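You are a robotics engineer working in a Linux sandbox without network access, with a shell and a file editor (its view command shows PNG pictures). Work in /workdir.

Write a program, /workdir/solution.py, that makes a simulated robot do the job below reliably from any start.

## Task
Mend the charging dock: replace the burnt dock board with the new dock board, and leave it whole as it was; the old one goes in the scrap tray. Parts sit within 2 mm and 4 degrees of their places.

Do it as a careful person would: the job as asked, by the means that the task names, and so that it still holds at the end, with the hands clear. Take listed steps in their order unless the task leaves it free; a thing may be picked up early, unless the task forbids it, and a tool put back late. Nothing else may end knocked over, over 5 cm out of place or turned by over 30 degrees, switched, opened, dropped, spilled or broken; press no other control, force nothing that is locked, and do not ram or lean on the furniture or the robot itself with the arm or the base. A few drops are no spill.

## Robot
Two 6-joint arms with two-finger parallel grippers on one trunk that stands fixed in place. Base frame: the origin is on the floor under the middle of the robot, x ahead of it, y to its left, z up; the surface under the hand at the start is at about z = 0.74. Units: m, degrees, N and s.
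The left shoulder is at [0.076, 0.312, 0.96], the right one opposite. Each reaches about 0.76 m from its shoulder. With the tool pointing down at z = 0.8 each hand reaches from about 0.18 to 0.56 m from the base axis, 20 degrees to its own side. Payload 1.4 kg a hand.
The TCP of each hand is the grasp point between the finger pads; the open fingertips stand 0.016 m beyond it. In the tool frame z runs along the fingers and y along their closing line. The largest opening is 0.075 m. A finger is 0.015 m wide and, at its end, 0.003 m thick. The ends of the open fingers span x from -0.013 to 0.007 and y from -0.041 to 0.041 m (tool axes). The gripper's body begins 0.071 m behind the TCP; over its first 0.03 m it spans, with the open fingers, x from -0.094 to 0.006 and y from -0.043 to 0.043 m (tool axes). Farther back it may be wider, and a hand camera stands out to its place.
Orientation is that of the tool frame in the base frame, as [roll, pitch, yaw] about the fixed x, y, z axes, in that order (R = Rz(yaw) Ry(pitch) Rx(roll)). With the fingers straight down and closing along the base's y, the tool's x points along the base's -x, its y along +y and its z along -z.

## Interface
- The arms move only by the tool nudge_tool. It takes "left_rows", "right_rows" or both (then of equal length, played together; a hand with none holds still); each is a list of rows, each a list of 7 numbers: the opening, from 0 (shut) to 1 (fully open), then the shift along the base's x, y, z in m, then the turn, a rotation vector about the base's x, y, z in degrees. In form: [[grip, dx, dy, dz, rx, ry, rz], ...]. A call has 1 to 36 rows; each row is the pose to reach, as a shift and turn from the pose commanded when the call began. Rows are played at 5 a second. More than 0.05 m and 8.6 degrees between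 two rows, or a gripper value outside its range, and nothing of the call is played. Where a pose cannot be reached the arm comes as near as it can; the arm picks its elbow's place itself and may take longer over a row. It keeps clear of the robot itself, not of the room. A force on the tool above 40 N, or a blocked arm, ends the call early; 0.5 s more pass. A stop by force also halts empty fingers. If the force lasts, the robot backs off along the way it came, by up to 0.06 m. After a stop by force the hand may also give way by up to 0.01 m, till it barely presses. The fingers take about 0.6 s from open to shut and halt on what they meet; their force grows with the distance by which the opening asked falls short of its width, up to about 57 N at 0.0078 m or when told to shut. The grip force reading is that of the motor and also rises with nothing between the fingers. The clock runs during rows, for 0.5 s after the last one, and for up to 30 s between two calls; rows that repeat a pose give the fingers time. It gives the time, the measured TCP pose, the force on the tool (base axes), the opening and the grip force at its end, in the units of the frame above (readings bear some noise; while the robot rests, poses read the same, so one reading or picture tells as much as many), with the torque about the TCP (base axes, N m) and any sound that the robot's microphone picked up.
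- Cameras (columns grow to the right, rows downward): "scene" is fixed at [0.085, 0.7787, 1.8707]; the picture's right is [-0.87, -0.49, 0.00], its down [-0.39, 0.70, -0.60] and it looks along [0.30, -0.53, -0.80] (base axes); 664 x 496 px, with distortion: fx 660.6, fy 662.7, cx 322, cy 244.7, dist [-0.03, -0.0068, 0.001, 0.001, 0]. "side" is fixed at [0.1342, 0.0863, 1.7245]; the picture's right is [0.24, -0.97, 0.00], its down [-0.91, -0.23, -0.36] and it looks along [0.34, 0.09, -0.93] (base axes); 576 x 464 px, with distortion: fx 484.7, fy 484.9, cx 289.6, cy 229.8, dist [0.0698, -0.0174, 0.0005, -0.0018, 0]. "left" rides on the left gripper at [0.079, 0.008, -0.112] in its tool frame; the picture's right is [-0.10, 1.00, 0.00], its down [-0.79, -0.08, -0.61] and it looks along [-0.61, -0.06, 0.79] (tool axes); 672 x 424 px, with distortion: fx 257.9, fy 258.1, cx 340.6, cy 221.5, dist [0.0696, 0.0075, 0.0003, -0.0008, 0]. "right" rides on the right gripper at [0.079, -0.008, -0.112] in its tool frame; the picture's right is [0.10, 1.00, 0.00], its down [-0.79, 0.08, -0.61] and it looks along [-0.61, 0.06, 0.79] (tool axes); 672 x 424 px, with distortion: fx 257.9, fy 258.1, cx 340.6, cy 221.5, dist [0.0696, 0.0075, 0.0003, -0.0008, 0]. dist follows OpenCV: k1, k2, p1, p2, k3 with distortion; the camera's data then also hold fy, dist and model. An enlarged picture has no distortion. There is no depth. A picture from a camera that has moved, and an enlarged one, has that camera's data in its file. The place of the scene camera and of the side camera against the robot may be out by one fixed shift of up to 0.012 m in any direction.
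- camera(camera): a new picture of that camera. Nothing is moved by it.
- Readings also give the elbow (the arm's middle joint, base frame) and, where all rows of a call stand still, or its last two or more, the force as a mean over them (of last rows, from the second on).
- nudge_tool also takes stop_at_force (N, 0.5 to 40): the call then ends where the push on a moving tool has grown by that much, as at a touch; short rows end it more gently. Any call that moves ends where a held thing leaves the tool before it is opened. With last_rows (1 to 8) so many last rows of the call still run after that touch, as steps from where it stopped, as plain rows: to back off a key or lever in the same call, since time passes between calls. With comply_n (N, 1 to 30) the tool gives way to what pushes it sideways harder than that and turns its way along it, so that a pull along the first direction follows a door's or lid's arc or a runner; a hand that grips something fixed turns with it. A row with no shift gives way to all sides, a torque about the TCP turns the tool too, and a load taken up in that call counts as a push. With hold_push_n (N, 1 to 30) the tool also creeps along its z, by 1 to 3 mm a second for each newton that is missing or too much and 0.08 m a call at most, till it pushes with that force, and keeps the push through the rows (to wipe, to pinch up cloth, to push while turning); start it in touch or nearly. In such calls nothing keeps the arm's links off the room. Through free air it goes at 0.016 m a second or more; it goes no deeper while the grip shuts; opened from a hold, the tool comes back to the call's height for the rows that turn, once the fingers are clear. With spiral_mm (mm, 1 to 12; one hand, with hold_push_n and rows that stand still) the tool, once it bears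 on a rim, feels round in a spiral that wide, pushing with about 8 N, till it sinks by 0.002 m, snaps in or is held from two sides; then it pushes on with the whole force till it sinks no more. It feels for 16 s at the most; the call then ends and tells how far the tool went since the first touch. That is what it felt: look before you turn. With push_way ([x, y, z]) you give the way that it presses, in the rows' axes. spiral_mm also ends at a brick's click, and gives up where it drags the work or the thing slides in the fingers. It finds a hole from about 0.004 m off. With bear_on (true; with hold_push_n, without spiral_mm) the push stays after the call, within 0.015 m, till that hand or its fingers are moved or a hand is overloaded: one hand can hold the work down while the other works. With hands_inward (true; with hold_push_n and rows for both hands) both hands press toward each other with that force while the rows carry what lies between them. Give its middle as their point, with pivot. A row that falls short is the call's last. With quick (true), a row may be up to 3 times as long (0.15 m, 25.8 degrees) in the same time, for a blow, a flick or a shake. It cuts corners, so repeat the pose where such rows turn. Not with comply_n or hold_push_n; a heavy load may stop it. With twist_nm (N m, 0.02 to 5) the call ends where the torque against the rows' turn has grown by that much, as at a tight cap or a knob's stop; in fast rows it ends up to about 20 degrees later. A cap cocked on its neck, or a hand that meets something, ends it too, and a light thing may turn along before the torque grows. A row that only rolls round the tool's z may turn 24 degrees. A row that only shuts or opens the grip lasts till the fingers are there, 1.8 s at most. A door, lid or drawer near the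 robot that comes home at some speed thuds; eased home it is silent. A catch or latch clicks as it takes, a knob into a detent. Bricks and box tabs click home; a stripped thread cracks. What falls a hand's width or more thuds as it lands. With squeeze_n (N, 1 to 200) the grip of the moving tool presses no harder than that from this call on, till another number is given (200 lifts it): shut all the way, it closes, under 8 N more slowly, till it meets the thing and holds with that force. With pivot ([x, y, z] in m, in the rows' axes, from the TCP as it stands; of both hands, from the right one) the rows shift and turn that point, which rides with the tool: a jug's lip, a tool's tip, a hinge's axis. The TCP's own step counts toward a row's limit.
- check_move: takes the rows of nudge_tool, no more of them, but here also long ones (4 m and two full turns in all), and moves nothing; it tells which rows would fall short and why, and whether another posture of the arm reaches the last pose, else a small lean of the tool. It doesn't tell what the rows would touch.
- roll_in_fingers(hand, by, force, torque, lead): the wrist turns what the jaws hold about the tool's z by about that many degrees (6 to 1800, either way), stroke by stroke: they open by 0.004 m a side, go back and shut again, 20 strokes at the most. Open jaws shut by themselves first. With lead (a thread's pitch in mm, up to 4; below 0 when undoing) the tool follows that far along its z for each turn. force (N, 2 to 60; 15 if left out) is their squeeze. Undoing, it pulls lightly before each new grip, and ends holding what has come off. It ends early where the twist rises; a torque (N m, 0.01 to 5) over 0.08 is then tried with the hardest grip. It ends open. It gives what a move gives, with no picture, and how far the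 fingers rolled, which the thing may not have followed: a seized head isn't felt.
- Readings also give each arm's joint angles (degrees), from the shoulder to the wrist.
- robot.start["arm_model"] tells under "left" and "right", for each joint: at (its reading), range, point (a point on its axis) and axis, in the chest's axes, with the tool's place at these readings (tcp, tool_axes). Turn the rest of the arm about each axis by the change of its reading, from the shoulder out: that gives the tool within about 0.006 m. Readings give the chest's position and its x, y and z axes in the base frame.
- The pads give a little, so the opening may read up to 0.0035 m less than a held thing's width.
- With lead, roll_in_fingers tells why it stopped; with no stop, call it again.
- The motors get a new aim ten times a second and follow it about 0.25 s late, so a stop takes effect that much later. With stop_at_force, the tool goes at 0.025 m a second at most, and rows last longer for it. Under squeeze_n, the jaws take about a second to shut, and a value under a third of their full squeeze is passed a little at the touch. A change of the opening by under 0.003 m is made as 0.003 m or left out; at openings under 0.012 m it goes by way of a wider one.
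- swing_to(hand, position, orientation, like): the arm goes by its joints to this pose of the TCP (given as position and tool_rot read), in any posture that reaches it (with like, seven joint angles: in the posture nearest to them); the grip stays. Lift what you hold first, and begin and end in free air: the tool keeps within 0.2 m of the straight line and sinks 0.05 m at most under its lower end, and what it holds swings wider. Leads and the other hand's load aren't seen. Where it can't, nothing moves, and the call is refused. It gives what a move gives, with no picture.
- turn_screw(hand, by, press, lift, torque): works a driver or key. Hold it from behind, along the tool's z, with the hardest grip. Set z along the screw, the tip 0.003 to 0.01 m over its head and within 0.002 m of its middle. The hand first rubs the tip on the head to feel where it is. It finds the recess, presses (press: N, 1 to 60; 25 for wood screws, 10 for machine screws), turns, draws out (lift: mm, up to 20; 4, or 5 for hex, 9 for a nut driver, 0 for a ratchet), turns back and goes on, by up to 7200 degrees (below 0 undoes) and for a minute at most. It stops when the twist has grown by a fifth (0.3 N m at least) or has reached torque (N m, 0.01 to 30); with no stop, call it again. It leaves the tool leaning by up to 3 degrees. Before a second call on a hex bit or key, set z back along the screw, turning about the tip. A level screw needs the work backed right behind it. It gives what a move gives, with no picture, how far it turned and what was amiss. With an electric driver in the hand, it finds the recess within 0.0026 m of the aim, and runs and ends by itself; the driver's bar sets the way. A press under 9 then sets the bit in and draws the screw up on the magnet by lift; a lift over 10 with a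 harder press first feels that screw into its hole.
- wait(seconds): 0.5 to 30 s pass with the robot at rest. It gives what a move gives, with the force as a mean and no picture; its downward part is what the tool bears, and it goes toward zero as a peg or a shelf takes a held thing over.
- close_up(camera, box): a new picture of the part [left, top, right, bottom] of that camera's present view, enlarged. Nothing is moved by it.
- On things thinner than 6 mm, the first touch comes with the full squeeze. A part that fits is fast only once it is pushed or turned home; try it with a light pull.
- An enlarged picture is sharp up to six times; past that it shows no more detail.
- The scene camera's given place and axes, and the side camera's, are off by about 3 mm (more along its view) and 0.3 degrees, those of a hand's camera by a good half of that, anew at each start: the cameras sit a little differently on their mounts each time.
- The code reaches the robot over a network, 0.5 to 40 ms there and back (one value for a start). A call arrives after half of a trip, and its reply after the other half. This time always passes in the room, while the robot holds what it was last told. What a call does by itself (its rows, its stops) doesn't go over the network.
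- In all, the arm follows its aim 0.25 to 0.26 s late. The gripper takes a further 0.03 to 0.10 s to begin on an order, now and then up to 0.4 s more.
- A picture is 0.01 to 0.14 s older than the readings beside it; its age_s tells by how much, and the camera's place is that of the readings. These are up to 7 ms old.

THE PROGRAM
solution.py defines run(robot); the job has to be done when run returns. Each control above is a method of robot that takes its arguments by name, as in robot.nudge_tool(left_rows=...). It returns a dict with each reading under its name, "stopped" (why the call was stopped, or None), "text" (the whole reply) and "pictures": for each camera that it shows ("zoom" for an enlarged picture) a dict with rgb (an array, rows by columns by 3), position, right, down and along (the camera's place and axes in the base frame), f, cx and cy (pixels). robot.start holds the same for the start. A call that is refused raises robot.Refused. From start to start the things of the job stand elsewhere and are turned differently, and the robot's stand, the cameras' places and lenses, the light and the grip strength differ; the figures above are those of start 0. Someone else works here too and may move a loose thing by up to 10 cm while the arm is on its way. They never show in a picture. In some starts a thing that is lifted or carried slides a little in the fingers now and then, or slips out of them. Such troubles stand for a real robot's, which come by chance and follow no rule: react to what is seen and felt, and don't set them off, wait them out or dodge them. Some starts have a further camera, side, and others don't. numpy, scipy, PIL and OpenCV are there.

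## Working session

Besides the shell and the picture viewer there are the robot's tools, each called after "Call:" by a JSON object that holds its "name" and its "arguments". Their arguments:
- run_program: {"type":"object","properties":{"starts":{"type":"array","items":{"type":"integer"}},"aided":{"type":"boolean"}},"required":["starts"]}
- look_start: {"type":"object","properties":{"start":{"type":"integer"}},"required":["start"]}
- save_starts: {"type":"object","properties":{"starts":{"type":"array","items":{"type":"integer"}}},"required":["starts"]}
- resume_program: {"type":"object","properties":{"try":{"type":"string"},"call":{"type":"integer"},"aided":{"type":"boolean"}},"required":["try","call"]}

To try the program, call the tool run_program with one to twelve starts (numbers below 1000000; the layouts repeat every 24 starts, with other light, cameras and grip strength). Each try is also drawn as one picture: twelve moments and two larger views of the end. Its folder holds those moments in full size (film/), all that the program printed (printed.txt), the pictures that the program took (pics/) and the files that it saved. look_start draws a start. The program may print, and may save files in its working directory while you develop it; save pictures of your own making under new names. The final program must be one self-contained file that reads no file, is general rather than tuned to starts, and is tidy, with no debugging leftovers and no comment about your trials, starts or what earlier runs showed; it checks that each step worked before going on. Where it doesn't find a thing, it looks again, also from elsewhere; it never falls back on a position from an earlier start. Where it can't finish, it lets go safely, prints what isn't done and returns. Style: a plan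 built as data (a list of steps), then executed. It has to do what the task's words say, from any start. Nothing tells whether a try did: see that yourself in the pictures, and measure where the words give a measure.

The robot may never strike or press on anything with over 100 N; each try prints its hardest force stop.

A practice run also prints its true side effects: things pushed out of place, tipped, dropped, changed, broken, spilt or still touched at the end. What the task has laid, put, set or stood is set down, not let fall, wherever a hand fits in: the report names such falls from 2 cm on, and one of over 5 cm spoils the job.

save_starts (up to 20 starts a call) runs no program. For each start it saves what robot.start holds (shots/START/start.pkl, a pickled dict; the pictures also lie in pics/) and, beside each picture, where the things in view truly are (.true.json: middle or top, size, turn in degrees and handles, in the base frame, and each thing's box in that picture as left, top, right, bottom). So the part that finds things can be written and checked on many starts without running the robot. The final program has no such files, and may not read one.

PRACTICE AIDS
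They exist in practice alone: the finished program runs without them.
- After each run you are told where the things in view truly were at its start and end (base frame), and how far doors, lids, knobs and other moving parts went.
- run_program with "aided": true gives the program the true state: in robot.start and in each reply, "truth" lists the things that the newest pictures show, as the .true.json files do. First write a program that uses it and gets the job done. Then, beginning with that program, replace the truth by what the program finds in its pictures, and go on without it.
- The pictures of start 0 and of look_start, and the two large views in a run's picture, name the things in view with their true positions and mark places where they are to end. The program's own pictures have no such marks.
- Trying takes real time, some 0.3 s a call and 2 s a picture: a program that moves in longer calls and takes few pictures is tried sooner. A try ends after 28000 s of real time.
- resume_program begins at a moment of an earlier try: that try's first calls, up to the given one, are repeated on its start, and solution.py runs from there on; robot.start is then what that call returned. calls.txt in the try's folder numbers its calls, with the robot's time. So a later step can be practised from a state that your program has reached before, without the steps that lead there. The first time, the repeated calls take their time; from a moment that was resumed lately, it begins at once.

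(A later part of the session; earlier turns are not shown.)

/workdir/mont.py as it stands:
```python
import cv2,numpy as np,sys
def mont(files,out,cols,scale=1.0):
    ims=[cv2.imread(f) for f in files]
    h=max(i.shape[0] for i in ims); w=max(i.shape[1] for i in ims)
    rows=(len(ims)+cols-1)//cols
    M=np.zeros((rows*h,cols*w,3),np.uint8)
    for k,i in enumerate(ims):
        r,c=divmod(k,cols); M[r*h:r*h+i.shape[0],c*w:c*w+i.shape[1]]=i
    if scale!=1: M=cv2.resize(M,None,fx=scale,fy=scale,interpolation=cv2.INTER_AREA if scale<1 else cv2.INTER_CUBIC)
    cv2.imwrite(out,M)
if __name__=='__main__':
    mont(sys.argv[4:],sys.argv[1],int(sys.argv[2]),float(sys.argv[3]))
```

```bash
cd /workdir && ls runs/024_start50/pics | sed -n 1,200p | tr '\n' ' ' | cut -c1-1800; python3 mont.py v/m.jpg 2 1 runs/024_start50/f043_cover.jpg runs/024_start50/f046_base.jpg runs/024_start50/pics/107_side.png runs/024_start50/f047_weight.jpg
```

```text
000_left.json 000_left.png 000_right.json 000_right.png 000_scene.json 000_scene.png 000_side.json 000_side.png 001_side.json 001_side.png 002_scene.json 002_scene.png 003_zoom.json 003_zoom.png 004_zoom.json 004_zoom.png 005_zoom.json 005_zoom.png 006_zoom.json 006_zoom.png 007_zoom.json 007_zoom.png 008_zoom.json 008_zoom.png 012_zoom.json 012_zoom.png 014_zoom.json 014_zoom.png 018_zoom.json 018_zoom.png 020_zoom.json 020_zoom.png 021_side.json 021_side.png 022_scene.json 022_scene.png 023_side.json 023_side.png 024_scene.json 024_scene.png 025_side.json 025_side.png 026_scene.json 026_scene.png 027_side.json 027_side.png 029_scene.json 029_scene.png 033_zoom.json 033_zoom.png 036_zoom.json 036_zoom.png 038_zoom.json 038_zoom.png 041_zoom.json 041_zoom.png 047_zoom.json 047_zoom.png 049_zoom.json 049_zoom.png 056_zoom.json 056_zoom.png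 057_side.json 057_side.png 059_scene.json 059_scene.png 063_zoom.json 063_zoom.png 069_zoom.json 069_zoom.png 071_zoom.json 071_zoom.png 074_zoom.json 074_zoom.png 078_zoom.json 078_zoom.png 082_zoom.json 082_zoom.png 085_zoom.json 085_zoom.png 087_zoom.json 087_zoom.png 090_zoom.json 090_zoom.png 093_zoom.json 093_zoom.png 099_zoom.json 099_zoom.png 116_side.json 116_side.png 117_scene.json 117_scene.png 124_zoom.json 124_zoom.png 126_side.json 126_side.png 127_scene.json 127_scene.png 131_zoom.json 131_zoom.png 134_zoom.json 134_zoom.png 136_zoom.json 136_zoom.png 138_zoom.json 138_zoom.png 146_zoom.json 146_zoom.png 149_zoom.json 149_zoom.png 155_zoom.json 155_zoom.png 156_side.json 156_side.png 157_scene.json 157_scene.png 160_side.json 160_side.png 161_scene.json 161_scene.png 162_side.json 162_side.png 163_scene.json 163_scene.png 164_side.json 164_side.png 165_scene.json 165_scene.png 166_side.json 166_side.png 167_scene.json 16[ WARN:0@0.012] global loadsave.cpp:275 findDecoder imread_('runs/024_start50/pics/107_side.png'): can't open/read file: check file path/integrity
Traceback (most recent call last):
  File "/workdir/mont.py", line 12, in <module>
    mont(sys.argv[4:],sys.argv[1],int(sys.argv[2]),float(sys.argv[3]))
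    ~~~~^^^^^^^^^^^^^^^^^^^^^^^^^^^^^^^^^^^^^^^^^^^^^^^^^^^^^^^^^^^^^^
  File "/workdir/mont.py", line 4, in mont
    h=max(i.shape[0] for i in ims); w=max(i.shape[1] for i in ims)
  File "/workdir/mont.py", line 4, in <genexpr>
    h=max(i.shape[0] for i in ims); w=max(i.shape[1] for i in ims)
          ^^^^^^^
AttributeError: 'NoneType' object has no attribute 'shape'
```

```bash
cd /workdir && python3 mont.py v/m.jpg 2 1 runs/024_start50/f043_cover.jpg runs/024_start50/f046_base.jpg runs/024_start50/pics/126_side.png runs/024_start50/pics/127_scene.png
```

```text
(no output)
```

View /workdir/v/m.jpg

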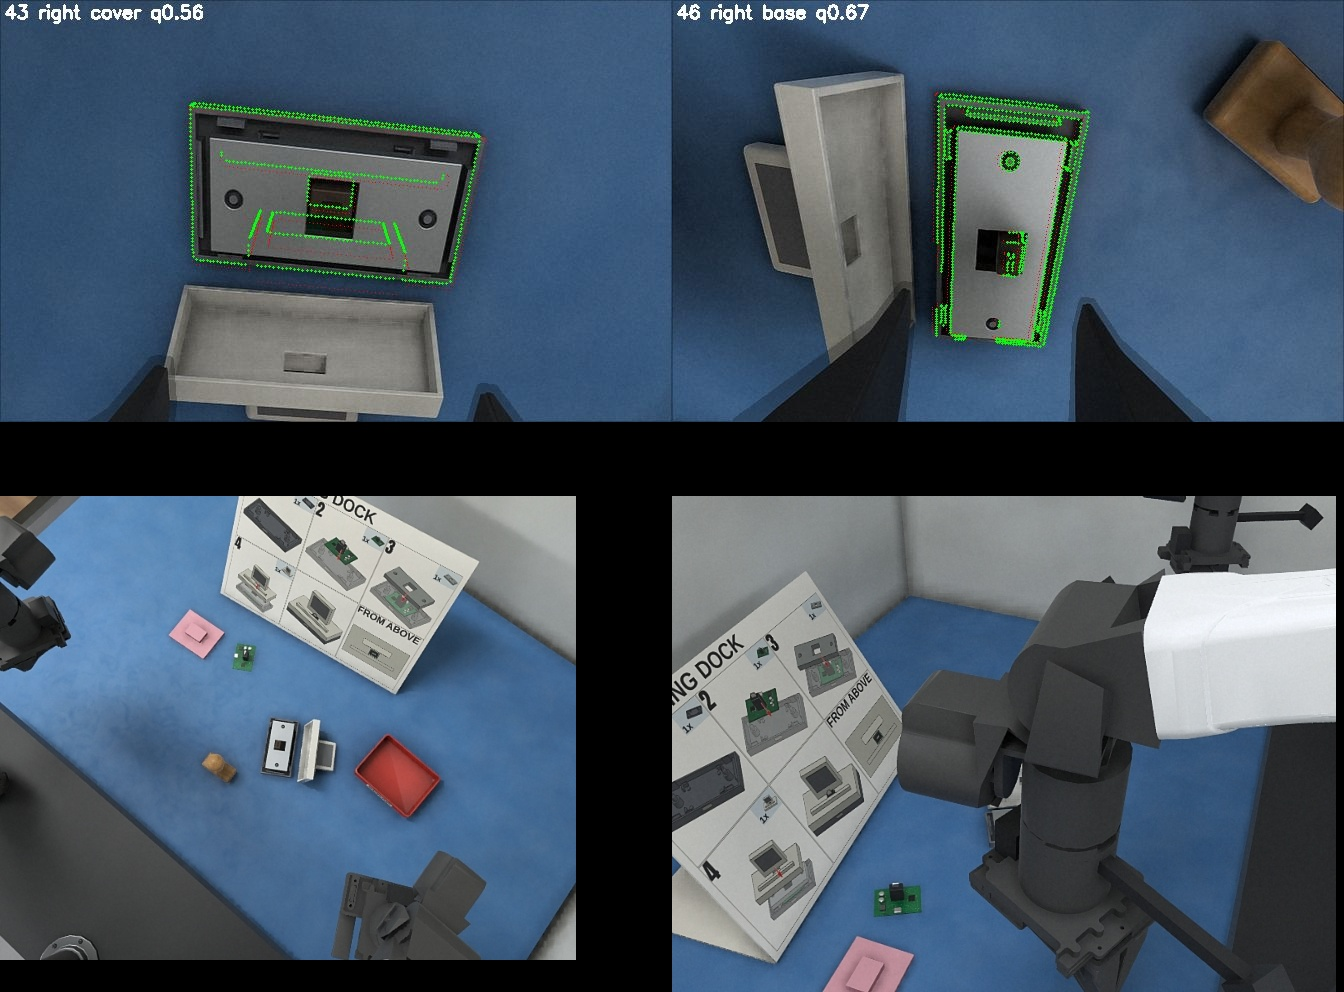

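```bash
cd /workdir && cat src/p0* src/p1*
```

```text
"""Mend the charging dock: swap its burnt board for the new one.

The dock is a stack: base, board, steel weight, push-fit cover. Every thing is found by fitting
its model to the pictures; one filter holds the things' poses together with the errors of the
arms and cameras. The job itself is the list PLAN at the end of this file.
Units are metres and radians, except in the models (mm) and where degrees are named.
"""
import contextlib
import copy
import itertools
import math
from collections import namedtuple
from functools import lru_cache

import cv2
import numpy as np
from scipy.spatial import ConvexHull, cKDTree
from scipy.spatial.transform import Rotation

MM = 0.001
DEG = math.pi / 180
TABLE = 0.74
HANDS = ('left', 'right')
OPEN = 0.075
X, Y, Z = np.eye(3)
DOWN = np.diag([-1.0, 1.0, -1.0])


class Mishap(Exception):
    """Something went wrong that another attempt may put right."""


# ---------------------------------------------------------------- poses (all take stacks, too)

def norm(v):
    return np.linalg.norm(v, axis=-1)


def unit(v):
    return v / np.maximum(norm(v), 1e-12)[..., None]


def turn(axis, angle):
    angle = np.asarray(angle, float)[..., None, None]
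    K = np.cross(np.eye(3), np.asarray(axis, float)[..., None, :])
    return np.eye(3) + np.sin(angle) * K + (1 - np.cos(angle)) * (K @ K)


def pose(R=np.eye(3), p=(0, 0, 0)):
    p = np.asarray(p, float)
    T = np.zeros(np.broadcast_shapes(R.shape[:-2], p.shape[:-1]) + (4, 4))
    T[..., :3, :3], T[..., :3, 3], T[..., 3, 3] = R, p, 1
    return T


def shift(x=0.0, y=0.0, z=0.0):
    return pose(p=np.stack(np.broadcast_arrays(x, y, z), -1))


def flat(x, y, yaw, z=TABLE):
    return shift(x, y, z) @ pose(turn(Z, yaw))


def inv(T):
    R = np.swapaxes(T[..., :3, :3], -1, -2)
    return pose(R, -(R @ T[..., :3, 3:])[..., 0])


def apply(T, P):
    return P @ np.swapaxes(T[..., :3, :3], -1, -2) + T[..., None, :3, 3]


def twist(x):
    return pose(turn(unit(x[..., 3:]), norm(x[..., 3:])), x[..., :3])


def rotvec(R):
    return Rotation.from_matrix(R).as_rotvec()


def between(A, B):
    """The shift and turn that lead from pose A to pose B, in A's axes."""
    T = inv(A) @ B
    return np.concatenate([T[..., :3, 3], rotvec(T[..., :3, :3])], -1)


def heading(T):
    return np.arctan2(T[..., 1, 0], T[..., 0, 0])


def wrap(angle, period=2 * math.pi):
    return (angle + period / 2) % period - period / 2


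def spread(mm, degrees):
    """A covariance from standard deviations along and about three axes."""
    return np.diag(np.concatenate([np.ones(3) * mm * MM, np.ones(3) * degrees * DEG]) ** 2)


def thin(count, most):
    """At most so many evenly spread indices."""
    return np.linspace(0, count - 1, min(count, most)).round().astype(int)


# ---------------------------------------------------------------- models of the things

AROUND = unit(np.array([d for d in itertools.product((-1, 0, 1), repeat=3) if any(d)], float))

# Mean and spread of (brightness, blue over red, green) against the table's own, in log units.
MATERIALS = {
    'table': ((-0.05, 0.0, 0.0), (0.5, 0.16, 0.1)),
    'white': ((0.45, -0.62, -0.02), (0.33, 0.17, 0.08)),
    'steel': ((0.3, -0.57, -0.03), (0.4, 0.16, 0.08)),
    'grey': ((-0.2, -0.53, -0.04), (0.36, 0.15, 0.08)),
    'black': ((-0.7, -0.62, -0.03), (0.36, 0.18, 0.09)),
    'brown': ((-0.6, -0.86, 0.0), (0.4, 0.2, 0.14)),
    'green': ((-0.25, -0.4, 0.4), (0.42, 0.2, 0.2)),
    'wood': ((0.0, -1.22, 0.02), (0.42, 0.22, 0.09)),
    'red': ((-0.25, -1.55, -0.42), (0.45, 0.38, 0.16)),
    'pink': ((0.4, -0.85, -0.2), (0.4, 0.17, 0.08)),
    'paper': ((0.3, -0.71, -0.01), (0.55, 0.14, 0.08)),
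}
MATERIAL = {name: i for i, name in enumerate(MATERIALS)}


def cuboid(x, y, z):
    return np.array(list(itertools.product(x, y, z)), float)


def grown(corners, margin):
    return (corners[:, None] + margin * AROUND).reshape(-1, 3)


def sparse(P, spacing):
    return P[np.sort(np.unique(np.floor(P / spacing + 0.37), axis=0, return_index=True)[1])]


class Solid:
    """A convex body."""

    def __init__(self, corners):
        hull = ConvexHull(corners)
        self.corners, self.triangles = corners[hull.vertices], corners[hull.simplices]
        self.normals = np.unique(hull.equations[:, :3].round(5) + 0.0, axis=0)
        self.offsets = (corners @ self.normals.T).max(0)
        self.bevels = np.unique(np.vstack([self.normals, AROUND.round(5)]), axis=0)
        self.reach = (corners @ self.bevels.T).max(0)
        self.low, self.high = corners.min(0), corners.max(0)

    def distance(self, P):
        return (P @ self.bevels.T - self.reach).max(-1)

    def surface(self, spacing):
        points = [self.corners]
        for tri in self.triangles:
            n = int(norm(tri - np.roll(tri, 1, 0)).max() / spacing) + 2
            points.append(np.array([(i, j, n - i - j) for i in range(n + 1) for j in range(n + 1 - i)]) @ tri / n)
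        return np.vstack(points)


class Shape:
    """A thing as solids, points on its edges and spots of colour. It is drawn up in mm."""

    def __init__(self, grain=5.0, ground=('table',)):
        self.grain, self.ground = grain, tuple(MATERIAL[name] for name in ground)
        self.solids, self.edges, self.spots = [], np.zeros((0, 16)), np.zeros((0, 7))

    def solid(self, corners, material=None):
        solid = Solid(np.array(corners, float) * MM)
        self.solids.append(solid)
        if material:
            P = solid.surface(0.6 * self.grain * MM)
            depth = P @ solid.normals.T - solid.offsets
            spots = np.c_[P, solid.normals[depth.argmax(1)], np.full(len(P), MATERIAL[material])]
            self.spots = np.vstack([self.spots, sparse(spots[np.sort(depth)[:, -2] < -0.6 * MM], self.grain * MM)])

    def paint(self, x, y, z, material):
        low, high = np.transpose([x, y, z]) * MM
        self.spots[((self.spots[:, :3] >= low) & (self.spots[:, :3] <= high)).all(1), 6] = MATERIAL[material]

    def edge(self, a, b, faces=(Z, Z), weight=1.0, radius=0.0, crease=1.0, owner=-1):
        """An edge between two faces; `crease` is how well it shows where both faces are in view."""
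        a, b = np.array(a, float), np.array(b, float)
        length, along = norm(b - a), unit(b - a)
        end = min(radius + 0.7, 0.3 * length)
        n = max(1, round((length - 2 * end) / (0.3 * self.grain)))
        P = a + (end + (np.arange(n)[:, None] + 0.5) / n * (length - 2 * end)) * along
        rest = np.tile([*along, *faces[0], *faces[1], radius * MM, weight, crease, owner], (n, 1))
        self.edges = np.vstack([self.edges, np.c_[P * MM, rest]])

    def outline(self, corners, normal=Z, weight=1.0):
        for a, b in zip(corners, corners[1:] + corners[:1]):
            self.edge(a, b, (normal, normal), weight)

    def rectangle(self, x, y, z, weight=1.0):
        self.outline([(x[0], y[0], z), (x[1], y[0], z), (x[1], y[1], z), (x[0], y[1], z)], Z, weight)

    def label(self, x, y, z, weight=1.0):
        self.outline([(-x, y, z[0]), (x, y, z[0]), (x, y, z[1]), (-x, y, z[1])], -Y, weight)

    def ring(self, x, y, z, radius, weight=1.0):
        angles = np.linspace(0, 2 * math.pi, max(8, round(4 * radius)), endpoint=False)
        self.outline([(x + radius * math.cos(a), y + radius * math.sin(a), z) for a in angles], Z, weight)

    def wires(self, x, y, z, weight=1.0, radius=0.0, crease=1.0, foot=0.5, owner=-1):
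        """The twelve edges of a box; those at its foot count `foot` times as much."""
        limits = np.sort(np.array([x, y, z], float))
        for (i, j, k), sj, sk in itertools.product(((0, 1, 2), (1, 0, 2), (2, 0, 1)), (0, 1), (0, 1)):
            ends = np.zeros((2, 3))
            ends[:, i], ends[:, j], ends[:, k] = limits[i], limits[j, sj], limits[k, sk]
            faces = np.eye(3)[[j, k]] * [[2 * sj - 1], [2 * sk - 1]]
            if k == 2 and sk == 0:
                self.edge(*ends, faces, weight * foot, owner=owner)
            else:
                self.edge(*ends, faces, weight, radius, crease, owner)

    def block(self, x, y, z, material, **look):
        self.wires(x, y, z, owner=len(self.solids), **look)
        self.solid(cuboid(x, y, z), material)

    def frame(self, x, y, z, inner_x, inner_y, material):
        """The solids of a box with an opening through it from above."""
        for i in (0, 1):
            self.solid(cuboid(x, (y[i], inner_y[i]), z), material)
            self.solid(cuboid((x[i], inner_x[i]), y, z), material)

    def finish(self):
        most = max(len(s.normals) for s in self.solids)
        pad = [np.arange(most) % len(s.normals) for s in self.solids]
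        self.normals = np.array([s.normals[i] for s, i in zip(self.solids, pad)])
        self.offsets = np.array([s.offsets[i] for s, i in zip(self.solids, pad)])
        corners = np.vstack([s.corners for s in self.solids])
        self.low, self.high = corners.min(0), corners.max(0)
        self.corners = cuboid(*np.transpose([self.low, self.high]))
        gap = self.grain * MM
        self.spots = self.spots[self.distance(self.spots[:, :3] + 0.5 * MM * self.spots[:, 3:6]) > 0.2 * MM]
        self.cloud = sparse(np.vstack([corners] + [s.surface(1.5 * gap) for s in self.solids]), 1.5 * gap)
        halo = grown(sparse(np.vstack([corners] + [s.surface(gap) for s in self.solids]), gap), gap)
        halo[:, 2] = np.maximum(halo[:, 2], 0)
        self.halo = sparse(halo[self.distance(halo) > 0.85 * gap], 1.2 * gap)
        return self

    def distance(self, P, far=0.1):
        """How far the points lie from the thing; beyond `far`, from its bounding box."""
        out = norm(np.maximum(np.maximum(self.low - P, P - self.high), 0))
        near = out < far
        Q, best = P[near], np.full(near.sum(), np.inf)
        for solid in self.solids:
            best = np.minimum(best, solid.distance(Q))
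        out[near] = best
        return out

    def hides(self, P, eye, owner=None, margin=-0.15 * MM):
        """Which of the lines from the points to the eye pass through the thing."""
        normals = self.normals.reshape(-1, 3).T
        layout = (len(P),) + self.offsets.shape
        rate = ((eye - P) @ normals).reshape(layout)
        share = (self.offsets + margin - (P @ normals).reshape(layout)) / np.where(rate == 0, 1e-12, rate)
        hit = np.where(rate < 0, share, 0).max(2) < np.where(rate >= 0, share, 1).min(2)
        if owner is not None:
            hit &= np.arange(len(self.solids)) != owner[:, None]
        return hit.any(1)

    def edges_from(self, eye):
        """Points, directions and weights of the edges that show from the eye."""
        P, along, A, B = (self.edges[:, i:i + 3] for i in (0, 3, 6, 9))
        radius, weight, crease, owner = self.edges[:, 12:].T
        view = unit(eye - P)
        a, b = (A * view).sum(1), (B * view).sum(1)
        across = unit(np.cross(along, view))
        both = (a > 0) & (b > 0)
        out = np.where(both[:, None], unit(A + B), np.sign((across * (A + B)).sum(1))[:, None] * across)
        P = P + radius[:, None] * (out - A - B)
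        weight = weight * np.where(both, crease, 1.0) * norm(np.cross(along, view))
        keep = (np.maximum(a, b) > 0.08) & (weight > 0.05)
        keep[keep] = ~self.hides(P[keep], eye, owner[keep])
        return P[keep], along[keep], weight[keep]

    def spots_from(self, eye):
        """Points, materials and apparent areas of the spots that show from the eye."""
        facing = (unit(eye - self.spots[:, :3]) * self.spots[:, 3:6]).sum(1)
        keep = facing > 0.2
        keep[keep] = ~self.hides(self.spots[keep, :3], eye)
        return self.spots[keep, :3], self.spots[keep, 6].astype(int), facing[keep] * self.grain ** 2


def base_shape():
    s = Shape()
    s.frame((-56, 56), (-29, 29), (0, 10.2), (-53.7, 53.7), (-26.7, 26.7), 'grey')
    s.solid(cuboid((-56, 56), (-29, 29), (0, 2.4)), 'grey')
    s.wires((-56, 56), (-29, 29), (0, 10.2))
    s.rectangle((-53.7, 53.7), (-26.7, 26.7), 10.2)
    s.label(7.1, -29, (2.7, 7.8), 2)
    for a in (-1, 1):
        s.block((51.1 * a, 52.4 * a), (-18, 18), (2.4, 13.9), None, weight=0.4, foot=0)
        s.solid(cuboid((34 * a, 42 * a), (-4, 4), (2.4, 11.4)))
        s.solid(cuboid((36.5 * a, 39.5 * a), (-1.5, 1.5), (11.4, 20.3)))
        s.ring(38 * a, 0, 11.6, 5.5, 0.7)
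        s.ring(38 * a, 0, 20.3, 1.6, 0.7)
        for b in (-1, 1):
            s.block((35 * a, 45 * a), (24.1 * b, 26.3 * b), (2.4, 13.9), None, weight=0.4, foot=0)
            s.rectangle((29.4 * a, 30.3 * a), (14.4 * b, 22.3 * b), 9, 0.4)
            s.rectangle((22.4 * a, 29.4 * a), (21.4 * b, 22.3 * b), 9, 0.4)
            s.ring(23 * a, 15 * b, 4.6, 2.4, 0.7)
    return s.finish()


def board_shape(burnt):
    s = Shape(4, ('table', 'pink', 'red'))
    s.block((-28, 28), (-20, 20), (0, 1.6), 'green')
    if burnt:
        s.paint((-28, -2), (-14, 13), (0, 2), 'brown')
    s.block((-8, 8), (-9, 1), (1.6, 22), 'brown' if burnt else 'black', radius=0.8, crease=0.2, foot=0.7)
    s.block((-4, 4), (-5.2, -2.8), (22, 28.6), 'brown' if burnt else 'steel', radius=0.8, crease=0.5, foot=0)
    s.block((-4.4, 4.4), (13, 20), (1.6, 4.8), 'white', radius=0.8, crease=0, foot=0.3)
    s.block((14, 21), (7, 14), (1.6, 5), 'grey', radius=0.5, crease=0)
    s.block((-21, -13), (-5, 3), (1.6, 3), 'black', crease=0, weight=0.3 if burnt else 1)
    for y in (-9, 0):
        s.solid(cuboid((16.7, 21.3), (y - 2.3, y + 2.3), (1.6, 6.2)), 'green')
        s.paint((16, 22), (y - 3, y + 3), (6.1, 6.3), 'white')
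        s.ring(19, y, 6.2, 3.1)
    return s.finish()


def weight_shape():
    s = Shape()
    s.frame((-47, 47), (-21, 21), (0, 8), (-9.6, 9.6), (-10.6, 10.6), 'steel')
    s.wires((-47, 47), (-21, 21), (0, 8), foot=0.4)
    s.rectangle((-9.6, 9.6), (-10.6, 10.6), 8)
    for x in (-38, 38):
        s.ring(x, 0, 8, 3.5, 1.5)
    return s.finish()


def cover_shape():
    s = Shape()
    s.frame((-56, 56), (-29, 29), (0, 10.4), (-53.7, 53.7), (-26.7, 26.7), 'white')
    s.frame((-56, 56), (-29, 29), (10.4, 12.4), (-9, 9), (-10, 2), 'white')
    s.wires((-56, 56), (-29, 29), (0, 12.4), foot=0.8)
    s.rectangle((-9, 9), (-10, 2), 12.4)
    s.block((-27.8, 27.8), (4.3, 14.5), (12.4, 61.7), 'white', radius=1.8, crease=0, foot=0, weight=0.7)
    s.block((-43.5, 43.5), (-16.7, -12), (12.4, 18.2), 'white', radius=0.5, crease=0, foot=0, weight=0.2)
    s.label(22, 3.7, (23.8, 56))
    s.paint((-22, 22), (3, 5), (23.8, 56), 'grey')
    return s.finish()


def tray_shape():
    s = Shape(7)
    s.frame((-65, 65), (-50, 50), (0, 28), (-62, 62), (-47, 47), 'red')
    s.solid(cuboid((-65, 65), (-50, 50), (0, 4)), 'red')
    for a in (-1, 1):
        s.edge((-56, 50 * a, 28), (56, 50 * a, 28), (Z, a * Y), radius=1.2, crease=0.3, owner=(a + 1))
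        s.edge((65 * a, -41, 28), (65 * a, 41, 28), (Z, a * X), radius=1.2, crease=0.3, owner=(a + 2))
        s.edge((-54, 49 * a, 0), (54, 49 * a, 0), (-Z, a * Y), weight=0.4, owner=(a + 1))
    return s.finish()


def rest_shape():
    s = Shape(6)
    s.block((-45, 45), (-36, 36), (0, 5.5), 'pink')
    s.block((-19, 19), (-13, 13), (5.5, 14), 'pink', weight=0.6)
    return s.finish()


def stamp_shape():
    s = Shape()
    s.block((-31, 31), (-16, 16), (0, 16), 'wood', radius=2.8, crease=0.2, foot=0.2)
    s.solid(cuboid((-7, 7), (-7, 7), (16, 50)), 'wood')
    s.solid(cuboid((-14, 14), (-14, 14), (50, 78)))
    knob = unit(AROUND[AROUND[:, 2] > -0.1])
    s.spots = np.vstack([s.spots, np.c_[(knob * 16.5 + (0, 0, 62)) * MM, knob, np.full(len(knob), MATERIAL['wood'])]])
    return s.finish()


def leaflet_shape():
    s = Shape(18)
    sheet = [(-210, -96.5, 0), (210, -96.5, 0), (210, 37.5, 265), (-210, 37.5, 265)]
    s.solid(sheet + [(x, y + 2, z) for x, y, z in sheet], 'paper')
    s.solid([(x, y, z) for x in (-205, 205) for y, z in ((-90, 0), (96, 0), (-5, 170))], 'paper')
    s.outline(sheet, unit(np.array([0, -265, 134.0])))
    return s.finish()


# Height of each part's foot over the base's, when it is in its seat.
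SEATS = {'burnt board': 4.4 * MM, 'new board': 4.4 * MM, 'weight': 11.4 * MM, 'cover': 10.2 * MM}
DRAWINGS = {'leaflet': leaflet_shape, 'tray': tray_shape, 'rest': rest_shape, 'stamp': stamp_shape,
            'base': base_shape, 'cover': cover_shape, 'weight': weight_shape,
            'new board': lambda: board_shape(False), 'burnt board': lambda: board_shape(True)}


@lru_cache(None)
def model(name):
    return DRAWINGS[name]()


def fingertip_shape(opening):
    """The outline of the fingertips as the hand's camera sees them, in the tool frame."""
    s = Shape(3)
    half = opening / MM / 2
    for a in (-1, 1):
        inner, outer = a * (half + 0.2), a * (half + 3.05)
        s.edge((6.2, outer, 14.5), (6.2, a * (half + 6.55), -5), (X, X))
        s.edge((6.2, inner, 15.5), (6.2, outer, 15.5), (X, X), 3)
        s.edge((5.2, inner, 15.5), (-4.6, inner, 15.5), (X, X))
        s.edge((-4.6, inner, 15.5), (-18.3, inner, 0), (X, X))
    return s.edges[:, :3], s.edges[:, 3:6], s.edges[:, 13]


def hand_pieces(hand, opening):
    """Corners of the gripper's convex pieces in the tool frame: fingers and body, then wrist and camera."""
    profiles = [[(7, 16, 3), (-4.5, 16, 3), (-26, -7, 7), (7, -7, 7)],
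                [(7, -7, 7), (-26, -7, 7), (-52, -29, 15), (-52, -62, 24), (7, -62, 27), (7, -50, 27)],
                [(-52, -29, 15), (-92, -44, 22), (-92, -62, 22), (-52, -62, 24)]]
    pieces = [[(x, a * (opening / MM / 2 + y), z) for x, z, thickness in profile for y in (0, thickness)]
              for profile in profiles for a in (-1, 1)]
    side = 8 if hand == 'left' else -8
    pieces += [cuboid((-94, 8), (-43, 43), (-80, -62)), cuboid((-94, -73), (-15, 15), (-102, -80)),
               [(30 * math.cos(a) - 44, 30 * math.sin(a), z) for a in np.arange(10) * math.pi / 5 for z in (-170, -80)],
               cuboid((-15, 75), (side - 5, side + 5), (-122, -112)), cuboid((72, 99), (side - 11, side + 11), (-133, -105))]
    return [np.array(piece, float) * MM for piece in pieces]


@lru_cache(None)
def hand_cloud(hand, opening_mm):
    solids = [Solid(piece) for piece in hand_pieces(hand, opening_mm * MM)]
    return np.vstack([sparse(solid.surface(size * MM), size * MM) for solid, size in zip(solids, (6, 6) + (12,) * 9)])
```

```bash
cd /workdir && cat src/p3* src/p4*
```

```text
# ---------------------------------------------------------------- finding things in pictures

TINT = np.array([[1 / 3, -1, -0.5], [1 / 3, 0, 1], [1 / 3, 1, -0.5]], np.float32)
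Fit = namedtuple('Fit', 'pose info pull quality share colour')


class Picture:
    """A picture with its lens, its colours against the table's, and a mask of what is to be ignored."""

    def __init__(self, data, table=None):
        self.rgb = cv2.GaussianBlur(data['rgb'].astype(np.float32) + 15, (0, 0), 0.7)
        self.size = np.array(self.rgb.shape[1::-1])
        self.f = np.array([data['f'], data.get('fy', data['f'])], float)
        self.centre = np.array([data['cx'], data['cy']], float)
        self.lens = np.array(data.get('dist', np.zeros(5)), float)
        self.mask = np.zeros(self.rgb.shape[:2], np.uint8)
        self.mask[[0, -1]] = self.mask[:, [0, -1]] = 1
        tint = np.log(self.rgb) @ TINT
        some = tint[::3, ::3].reshape(-1, 3)
        self.table = np.array((4.65, 0.64, 0.03) if table is None else table)
        for width in ((9, 0.3, 0.18), (0.6, 0.15, 0.08)):
            near = some[(np.abs(some - self.table) < width).all(1)]
            if len(near) > 0.06 * len(some):
                self.table = np.median(near, 0)
        self.tint = tint - self.table.astype(np.float32)
        self.maps = {}

    def project(self, P):
        x = P[..., :2] / np.maximum(P[..., 2:], 0.005)
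        if self.lens.any():
            k1, k2, p1, p2, k3 = self.lens
            x = np.clip(x, -4, 4)
            a, b = x[..., 0], x[..., 1]
            r = np.minimum(a * a + b * b, 3.0)
            gain = 1 + r * (k1 + r * (k2 + r * k3))
            x = np.stack([a * gain + 2 * p1 * a * b + p2 * (r + 2 * a * a), b * gain + p1 * (r + 2 * b * b) + 2 * p2 * a * b], -1)
        return x * self.f + self.centre

    def pixels(self, uv):
        u, v = np.moveaxis(np.clip(uv + 0.5, 0, self.size - 1).astype(int), -1, 0)
        return v, u

    def ignore(self, corners):
        """Mask a convex body, given in the camera's frame."""
        corners = corners[corners[:, 2] > 0.005]
        if len(corners) > 2:
            outline = cv2.convexHull(np.clip(self.project(corners), -9000, 9000).round().astype(np.int32))
            cv2.fillConvexPoly(self.mask, outline, 1)

    def likeness(self, materials):
        """For each pixel, from 0 to 1, how well it fits one of the materials."""
        if materials not in self.maps:
            looks = [np.array(list(MATERIALS.values())[i], np.float32) for i in materials]
            off = np.min([np.square((self.tint - mean) / width) @ np.ones(3, np.float32) for mean, width in looks], 0)
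            self.maps[materials] = 1 / (1 + np.square(off / 5))
        return self.maps[materials]

    def colour_score(self, spots, T):
        """From 0 to 1, how well the colours fit a thing at each of these poses in the camera's frame."""
        P, materials, areas, halo, ground = spots
        bare = self.likeness(ground)
        v, u = self.pixels(self.project(apply(T, P)))
        value = 0.4 * (1 - bare[v, u])
        for material in np.unique(materials):
            own = materials == material
            value[..., own] += 0.6 * self.likeness((material,))[v[..., own], u[..., own]]
        inside = np.where(self.mask[v, u], 0.45, value) @ areas / max(areas.sum(), 1e-9)
        v, u = self.pixels(self.project(apply(T, halo)))
        return inside * (np.where(self.mask[v, u], 0.65, bare[v, u]).sum(-1) + 4.5) / (len(halo) + 5)

    def track(self, edges, T):
        """For the edge points in clear view: pixel, normal, weight, and how they move along the normal with the pose."""
        Q = apply(T, edges[0])
        uv = self.project(Q)
        keep = (Q[:, 2] > 0.02) & (self.mask[self.pixels(uv)] == 0)
        P, along, weight, Q, uv = (a[keep] for a in (*edges, Q, uv))
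        slope = np.stack([self.project(Q + 1e-5 * T[:3, i]) - uv for i in range(3)], 2) / 1e-5
        normal = unit((slope @ along[..., None])[..., 0])[:, ::-1] * (1, -1)
        rate = (normal[:, None] @ slope)[:, 0]
        return uv, normal, weight, np.hstack([rate, np.cross(P, rate)])

    def steps(self, uv, normal, reach):
        """Offsets along the points' normals, and the size and strength (0 to 1) of the steps in colour there."""
        s = np.arange(-int(reach) - 2, int(reach) + 2.1, 0.5)
        along = normal[:, ::-1] * (1, -1)
        grid = uv[:, None, None] + s[:, None, None] * normal[:, None, None] + np.array([[-1.7], [0], [1.7]]) * along[:, None, None]
        profile = cv2.remap(self.rgb, grid.reshape(len(uv), -1, 2).astype(np.float32), None, cv2.INTER_LINEAR,
                            borderMode=cv2.BORDER_REPLICATE).reshape(len(uv), len(s), 3, 3).sum(2)
        step, size = norm(profile[:, 3:] - profile[:, :-3]), norm(np.log(profile[:, 4:-1] / profile[:, 1:-4])) / 1.5
        s = s[2:-3] + 0.25
        before, peak, after = step[:, :-2], step[:, 1:-1], step[:, 2:]
        clear = self.mask[self.pixels(uv[:, None] + s[:, None] * normal[:, None])] == 0
        strength = np.where((peak >= before) & (peak > after) & clear, size ** 2 / (size ** 2 + 0.05 ** 2), 0)
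        return s + np.clip(0.25 * (before - after) / np.minimum(before - 2 * peak + after, -1e-6), -0.25, 0.25), size, strength

    def scan(self, edges, guess, cov):
        """Poses near the guess, the best one first, at which many edges lie on steps in colour."""
        uv, normal, weight, J = self.track(edges, guess)
        if len(uv) < 8:
            return guess[None]
        random, root = np.random.default_rng(0), np.linalg.cholesky(cov)
        J, weight = J @ root, weight / weight.sum()
        strength = self.steps(uv, normal, np.clip(3 * norm(J).max(), 3, 70))[2]
        z, places = 1.2 * random.normal(size=(1000, 6)), np.arange(strength.shape[1])
        for width in np.maximum(np.geomspace(max(0.3 * norm(J).mean(), 1.0), 0.2 * self.f[0] / guess[2, 3] * MM, 5), 0.8):
            near = np.max([np.roll(strength, k, 1) * math.exp(-(k / width) ** 2 / 8) for k in range(-int(4 * width), int(4 * width) + 1)], 0)
            at = np.clip(2 * z @ J.T + len(places) / 2, 0, len(places) - 1).astype(int)
            best = z[np.argsort(0.003 * (z ** 2).sum(1) - near[np.arange(len(J)), at] @ weight)[:25]]
            scatter = np.linalg.cholesky(np.linalg.inv(3 * np.eye(6) + 3 * J.T @ (weight[:, None] * J) / width ** 2))
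            z = np.vstack([best, np.repeat(best, 20, 0) + random.normal(size=(500, 6)) @ scatter.T])
        return guess @ twist(best @ root.T)

    def match(self, edges, T, guess, info, sigmas):
        """Draw the pose T to the picture's edges, within ever fewer mm, while a prior holds it near the guess."""
        scale = self.f[0] / max(T[2, 3], 0.03) * MM
        for sigma in sigmas:
            uv, normal, weight, J = self.track(edges, T)
            if len(uv) < 8:
                return Fit(T, np.zeros((6, 6)), np.zeros(6), 0.0, 0.0, 0.0)
            width = max(sigma * scale, 0.8)
            offset, size, strength = self.steps(uv, normal, np.clip(2.5 * width, 3, 40))
            best = np.arange(len(uv)), (strength * (0.7 + np.minimum(size, 0.3)) * np.exp(-0.5 * (offset / width) ** 2)).argmax(1)
            offset, strength, away, x = offset[best], strength[best], between(guess, T), np.zeros(6)
            for _ in range(3):
                agree = weight * strength / (1 + ((offset - J @ x) / (0.7 * width)) ** 2) ** 2
                trust = agree / (12 * ((0.1 * scale) ** 2 + 0.25 ** 2))
                H = J.T @ (trust[:, None] * J)
                x = np.linalg.solve(H + info, J.T @ (trust * offset) - info @ away)
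            T = T @ twist(x)
        return Fit(T, H, info @ (away + x), agree.sum() / (weight.sum() + 3), weight.sum() / edges[2].sum(), 0.0)


class Figure:
    """A thing with the parts that sit in it, and other things that may hide it: (shape, pose in its frame) each."""

    def __init__(self, members, screens=()):
        self.members, self.screens = members, list(screens)
        self.corners = np.vstack([apply(T, shape.corners) for shape, T in members])

    def showing(self, P, eye, own=None, margin=-0.15 * MM):
        keep = np.ones(len(P), bool)
        for i, (shape, T) in enumerate(self.members + self.screens):
            back = inv(T)
            Q, at = apply(back, P), apply(back, eye[None])[0]
            middle, line = (shape.low + shape.high) / 2, unit(at - Q)
            near = keep & (norm(np.cross(middle - Q, line)) < norm(shape.high - middle) + 0.01)
            if shape is not own and near.any():
                keep[near] = ~shape.hides(Q[near], at, margin=margin + (i >= len(self.members)) * MM)
        return keep

    def edges(self, eye):
        found = []
        for shape, T in self.members:
            P, along, weight = shape.edges_from(apply(inv(T), eye[None])[0])
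            keep = self.showing(apply(T, P), eye, shape)
            found.append((apply(T, P)[keep], along[keep] @ T[:3, :3].T, weight[keep]))
        return [np.concatenate(a) for a in zip(*found)]

    def spots(self, eye, most=200):
        found, halo = [], []
        for shape, T in self.members:
            P, materials, areas = shape.spots_from(apply(inv(T), eye[None])[0])
            keep = self.showing(apply(T, P), eye, shape)
            found.append((apply(T, P)[keep], materials[keep], areas[keep]))
            rim = apply(T, shape.halo)
            halo.append(rim[self.showing(2 * rim - eye, eye, margin=0.4 * shape.grain * MM)])
        found, halo = [np.concatenate(a) for a in zip(*found)], np.vstack(halo)
        return [a[thin(len(a), most)] for a in found] + [halo[thin(len(halo), most)], self.members[0][0].ground]


def eye_of(T):
    return inv(T)[:3, 3]


def colour_fit(picture, spots, guess, cov, count=300):
    """Poses near the guess whose colours fit well, the best one first, and its score."""
    random, root = np.random.default_rng(0), np.linalg.cholesky(cov)
    mean, scatter = np.zeros(6), 1.3 * np.eye(6)
    for _ in range(6):
        z = mean + random.normal(size=(count, 6)) @ scatter.T
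        z[0] = mean
        poses = guess @ twist(z @ root.T)
        scores = picture.colour_score(spots, poses)
        best = np.argsort(0.003 * (z ** 2).sum(1) - scores)[:count // 12]
        mean = z[best].mean(0)
        scatter = np.linalg.cholesky(0.8 * np.cov(z[best].T) + 0.2 * scatter @ scatter.T)
    return poses[best], scores[best[0]]


def locate(picture, figure, guess, cov):
    """The pose in the camera's frame that fits the picture best, given a guess and its covariance."""
    cov = cov + spread(0.3, 0.3)
    info, root = np.linalg.inv(cov), np.linalg.cholesky(cov)
    doubt = norm(norm(apply(guess @ twist(root.T), figure.corners) - apply(guess, figure.corners)).mean(1))
    centres = [guess]
    if doubt > 4 * MM:
        centres += list(colour_fit(picture, figure.spots(eye_of(guess)), guess, cov)[0][:12:4])
    spots = figure.spots(eye_of(centres[-1]))
    few = [a[thin(len(a), 220)] for a in figure.edges(eye_of(centres[-1]))]
    tries = [picture.match(few, T, guess, info, (2, 1.4, 1, 0.7, 0.5, 0.35)) for T in centres]

    def merit(fit):
        away = between(guess, fit.pose)
        return fit.quality + 0.3 * picture.colour_score(spots, fit.pose) - 0.002 * away @ info @ away

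    for reach in (doubt, 4 * MM, 2 * MM):
        centre = guess if reach is doubt else max(tries, key=merit).pose
        starts = picture.scan(few, centre, cov * min(reach / doubt, 1.5) ** 2)[::12]
        tries = [max(tries, key=merit)] + [picture.match(few, T, guess, info, (0.7, 0.5, 0.35)) for T in starts]
    T = max(tries, key=merit).pose
    edges, whole = figure.edges(eye_of(T)), Figure(figure.members).edges(eye_of(T))
    fit = picture.match(edges, T, guess, info / 4, (0.7, 0.5, 0.35, 0.3, 0.3))
    return fit._replace(colour=float(picture.colour_score(spots, fit.pose)), share=fit.share * edges[2].sum() / whole[2].sum())


def sweep(picture, camera, figure, area, yaws, most=3):
    """The likeliest places, as (score, pose), of a thing that stands somewhere in this area of the table."""
    size = np.ptp(figure.corners, axis=0)
    step = max(size[:2].min() / 5, 0.008)
    x, y = (a.ravel() for a in np.meshgrid(*(np.arange(low, high, step) for low, high in area)))
    view = inv(camera)
    at = picture.pixels(picture.project(apply(view, np.c_[x, y, np.full(len(x), TABLE + size[2] / 3)])))
    busy = (picture.likeness(figure.members[0][0].ground) < 0.5) & (picture.mask == 0)
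    keep = cv2.dilate(busy.astype(np.uint8), np.ones((5, 5), np.uint8))[at] > 0
    poses = flat(x[keep], y[keep], np.array(yaws)[:, None])
    scores = np.zeros(poses.shape[:2])
    for i, yaw in enumerate(yaws):
        scores[i] = picture.colour_score(figure.spots(eye_of(view @ flat(x.mean(), y.mean(), yaw)), 50), view @ poses[i])
    poses, scores, found = poses.reshape(-1, 4, 4), scores.ravel(), []
    while len(found) < most and scores.max(initial=0) > 0.25:
        best = poses[scores.argmax()]
        scores[norm(poses[:, :3, 3] - best[:3, 3]) < 0.6 * size[0]] = 0
        cov = spread((0.6 * step / MM, 0.6 * step / MM, 0.1), (0.1, 0.1, 12))
        near, score = colour_fit(picture, figure.spots(eye_of(view @ best)), view @ best, cov, 150)
        found.append((score, camera @ near[0]))
    return sorted(found, key=lambda item: -item[0])


# ---------------------------------------------------------------- what is believed about the world

LYING = spread((0, 0, 0.3), (0.25, 0.25, 0))


def given_pose(picture):
    axes = np.transpose([picture['right'], picture['down'], picture['along']])
    return pose(Rotation.from_matrix(axes).as_matrix(), picture['position'])


class World:
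    """A Kalman filter over the arms' joint errors and the poses of cameras and things.

    Each camera and thing hangs on a parent: a hand, the dock's base, or None for the room.
    """
    JOINT_ERROR = np.radians([1.0, 1.0, 1.5, 3.0, 3.0, 3.0])
    JOINT_DRIFT = np.radians([0.3, 0.3, 0.4, 1.0, 0.8, 0.8])
    JOINT_JITTER = np.radians([0.06, 0.05, 0.06, 0.12, 0.1, 0.1])

    def __init__(self, start):
        self.arms = {hand: Arm(start, hand) for hand in HANDS}
        self.cameras = [name for name in ('side', 'scene') + HANDS if name in start['pictures']]
        names = list(HANDS) + [name + ' camera' for name in self.cameras] + list(DRAWINGS)
        self.block = {name: slice(6 * i, 6 * i + 6) for i, name in enumerate(names)}
        self.P = np.zeros((6 * len(names),) * 2)
        self.value, self.parent, self.joints, self.opening = {}, {}, {}, {}
        self.read(start)
        for hand in HANDS:
            self.put(hand, None, np.zeros(6), np.diag(self.JOINT_ERROR ** 2))
        for name in self.cameras:
            T = given_pose(start['pictures'][name])
            if name in HANDS:
                self.put(name + ' camera', name, inv(read_pose(start, name)) @ T, spread(1.8, 0.25))
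            else:
                self.put(name + ' camera', None, T, spread(7, 0.35))

    def read(self, readings):
        for hand, arm in self.arms.items():
            joints = arm.solve(read_pose(readings, hand))[0]
            way = np.abs(joints - self.joints.get(hand, joints)).sum() / DEG
            self.loosen(hand, np.diag(self.JOINT_DRIFT ** 2 * min(way / 100, 1) + self.JOINT_JITTER ** 2 * min(way / 2, 1)))
            self.joints[hand], self.opening[hand] = joints, max(readings[hand + '_grip_width'], 0.0)

    def put(self, name, parent, value, cov):
        own = self.block[name]
        self.P[own] = self.P[:, own] = 0
        self.parent[name], self.value[name], self.P[own, own] = parent, value, cov

    def loosen(self, name, cov):
        self.P[self.block[name], self.block[name]] += cov

    def chain(self, name):
        return [name] + self.chain(self.parent[name]) if name else []

    def knows(self, name):
        return name is None or name in self.value and self.knows(self.parent[name])

    def things(self):
        return [name for name in DRAWINGS if self.knows(name)]

    def within(self, name):
        """The things that go along with this thing or hand, itself first if it is one."""
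        found = [other for other in DRAWINGS if other in self.value and self.parent[other] == name]
        return [name] * (name in DRAWINGS) + [inner for other in found for inner in self.within(other)]

    def at(self, name, varied=None, change=None):
        if name is None:
            return np.eye(4)
        x = change if name == varied else np.zeros(6)
        if name in HANDS:
            return self.arms[name].forward(self.joints[name] + self.value[name] + x)
        return self.at(self.parent[name], varied, change) @ self.value[name] @ twist(x)

    def relative(self, a, b):
        """The pose of b in a's frame, and how it changes with the filter's state."""
        T, J = inv(self.at(a)) @ self.at(b), np.zeros((6, len(self.P)))
        for name in set(self.chain(a)) ^ set(self.chain(b)):
            varied = inv(self.at(a, name, 1e-6 * np.eye(6))) @ self.at(b, name, 1e-6 * np.eye(6))
            J[:, self.block[name]] = between(T, varied).T / 1e-6
        return T, J

    def expect(self, a, b):
        T, J = self.relative(a, b)
        return T, J @ self.P @ J.T

    def measure(self, a, b, T, info, pull=np.zeros(6), floor=np.zeros((6, 6))):
        """Take in that b is at T in a's frame: `info` and `pull` give the measure's weight and slope, `floor` its least error."""
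        soften = np.linalg.inv(np.eye(6) + info @ floor)
        info, pull, total = soften @ info, soften @ pull, np.zeros(len(self.P))
        for attempt in range(4):
            now, J = self.relative(a, b)
            S = J @ self.P @ J.T
            solver = np.linalg.inv(np.eye(6) + info @ S)
            force = solver @ (pull - info @ (between(T, now) - J @ total))
            surprise = force @ S @ force
            if attempt == 0 and surprise > 25:
                self.loosen(b, np.diag((S @ force) ** 2) + spread(0.5, 0.5))
                continue
            change, total = self.P @ J.T @ force - total, self.P @ J.T @ force
            for name, value in self.value.items():
                x = change[self.block[name]]
                self.value[name] = value + x if name in HANDS else value @ twist(x)
        self.P -= self.P @ J.T @ solver @ info @ J @ self.P
        self.P = (self.P + self.P.T) / 2

    def hang(self, name, parent, cov):
        """Let the thing go along with another parent from now on."""
        T, J = self.relative(parent, name)
        change = np.eye(len(self.P))
        change[self.block[name]] = J
        self.P = change @ self.P @ change.T
        self.parent[name], self.value[name] = parent, T
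        self.loosen(name, cov)

    def lay(self, name, height=TABLE):
        """Take in that the thing lies flat at this height."""
        T = self.at(name)
        self.measure(None, name, flat(T[0, 3], T[1, 3], heading(T), height), np.linalg.pinv(LYING))

    def members(self, name, without=()):
        return [(model(part), np.eye(4) if part == name else self.value[part]) for part in self.within(name) if part not in without]

    def figure(self, name, masked=()):
        back, own = inv(self.at(name)), self.within(name) + list(masked)
        return Figure(self.members(name, masked), [(model(other), back @ self.at(other)) for other in self.things() if other not in own])

    def mask_robot(self, picture, camera):
        view = inv(self.at(camera + ' camera'))
        for hand, arm in self.arms.items():
            tool, pieces = view @ self.at(hand), hand_pieces(hand, self.opening[hand])
            for piece in pieces[:7] if hand == camera else pieces:
                picture.ignore(apply(tool, grown(piece, 1.2 * MM if hand == camera else 10 * MM)))
            if hand != camera:
                centres, radii = arm.balls(self.joints[hand] + self.value[hand])
                for centre, radius in zip(apply(view, centres), radii):
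                    picture.ignore(grown(centre[None], radius + 12 * MM))
```

```bash
cd /workdir && cat src/p2*
```

```text
# ---------------------------------------------------------------- arms

class Arm:
    """Kinematics of one arm, without its unused third joint."""
    STIFFNESS = np.array([80.0, 80.0, 80.0, 10.0, 10.0, 10.0])

    def __init__(self, start, hand):
        given = start['arm_model'][hand]
        chest = pose(np.array(start['chest axes'], float).T, start['chest position'])
        used = [0, 1, 3, 4, 5, 6]
        self.at = np.radians(given['at'])[used]
        self.limits = np.radians(given['range'])[used]
        self.axes = unit(np.array(given['axis'])[used] @ chest[:3, :3].T)
        self.points = apply(chest, np.array(given['point'])[used])
        self.home = chest @ pose(Rotation.from_matrix(np.transpose(given['tool_axes'])).as_matrix(), given['tcp'])
        self.shoulder = self.points[0]
        side, bend, roll = self.axes[[1, 4, 5]]
        out = np.cross(side, Z)
        along = np.linalg.lstsq(np.stack([bend, -roll], 1), self.points[5] - self.points[4], rcond=None)[0]
        self.points[5] += along[1] * roll
        self.wrist_in_tool = apply(inv(self.home), self.points[5:])
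        plane = [complex((p - self.shoulder) @ out, p[2]) for p in self.points[[1, 2, 3, 5]]]
        self.root, self.links = plane[0], np.diff(plane)
        self.heading = math.atan2(out[1], out[0])
        self.wrist_axes = np.stack([side, bend, np.cross(side, bend)], 1)

    def frames(self, q):
        """How each link has moved from the model's posture."""
        T, out = np.eye(4), []
        for i, (axis, point) in enumerate(zip(self.axes, self.points)):
            R = turn(axis, q[..., i] - self.at[i])
            T = T @ pose(R, point - R @ point)
            out.append(T)
        return out

    def forward(self, q):
        return self.frames(q)[-1] @ self.home

    def jacobian(self, q):
        """Shift and turn of the tool for each joint's turn, in the base's axes."""
        frames = np.stack(self.frames(q), -3)
        axes = (frames[..., :3, :3] @ self.axes[..., None])[..., 0]
        points = apply(frames, self.points[:, None])[..., 0, :]
        tcp = (frames[..., -1:, :, :] @ self.home)[..., :3, 3]
        return np.swapaxes(np.concatenate([np.cross(axes, tcp - points), axes], -1), -1, -2)

    def give(self, q, force):
        """How far the joints' aim has to lead them for the tool to press with this force."""
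        return np.asarray(force, float) @ self.jacobian(q)[..., :3, :] / self.STIFFNESS

    def room(self, q):
        return np.minimum(q - self.limits[:, 0], self.limits[:, 1] - q).min(-1) / DEG

    def solve(self, T):
        """Joint angles (elbow up) for poses of the tool, and how many degrees they keep from their limits."""
        w = apply(T, self.wrist_in_tool)[..., 0, :] - self.shoulder
        swing = np.arctan2(w[..., 1], w[..., 0]) - self.heading
        R = turn(Z, -swing) @ T[..., :3, :3] @ self.home[:3, :3].T
        x, y, z = np.moveaxis(R @ self.axes[5] @ self.wrist_axes, -1, 0)
        x0, _, z0 = self.axes[5] @ self.wrist_axes
        sign = math.copysign(1, z0)
        bend = sign * (np.arcsin(np.clip(x, -1, 1)) - math.asin(x0))
        pitch = np.arctan2(-y * sign, z * sign)
        rest = np.swapaxes(turn(self.axes[1], pitch) @ turn(self.axes[4], bend), -1, -2) @ R @ self.axes[4]
        roll = np.arctan2(rest @ np.cross(self.axes[5], self.axes[4]), rest @ self.axes[4])
        span = norm(w[..., :2]) + 1j * (w[..., 2] + self.shoulder[2]) - self.root - self.links[2] * np.exp(-1j * pitch)
        upper, fore = np.abs(self.links[:2])
        cosine = (np.abs(span) ** 2 - upper ** 2 - fore ** 2) / (2 * upper * fore)
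        fold = np.arccos(np.clip(cosine, -1, 1))
        rise = np.angle(span) + np.arctan2(fore * np.sin(fold), upper + fore * np.cos(fold))
        first, second = np.angle(self.links[0]) - rise, np.angle(self.links[1]) - rise + fold
        q = self.at + np.stack([swing * self.axes[0, 2], first, second - first, pitch - second, bend, roll], -1)
        middle = self.limits.mean(1)
        q = middle + wrap(q - middle)
        return q, np.minimum(self.room(q), fold / DEG - 12)

    def balls(self, q):
        """Centres and radii of balls that hold the arm from its foot to its wrist."""
        frames = self.frames(q)
        foot, shoulder, elbow, knuckle, wrist = self.points[[0, 1, 2, 3, 5]]
        line = unit(knuckle - elbow)
        crook = elbow + 0.045 * np.cross(line, self.axes[1]) + 0.012 * line
        motor = wrist + 0.05 * np.sign(self.axes[4] @ (knuckle - elbow)) * self.axes[4]
        share = np.linspace(0, 1, 7)[:, None]
        groups = [(0, foot[None], 0.055), (1, shoulder + share * (elbow - shoulder), 0.047),
                  (2, crook + share * (knuckle - crook), 0.047), (3, np.array([(knuckle + wrist) / 2, motor, wrist]), 0.043)]
        return (np.concatenate([apply(frames[i], P) for i, P, _ in groups], -2),
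                np.concatenate([np.full(len(P), radius) for _, P, radius in groups]))


def read_pose(readings, hand):
    return pose(Rotation.from_euler('xyz', readings[hand + '_tool_rot'], degrees=True).as_matrix(), readings[hand + '_position'])
```

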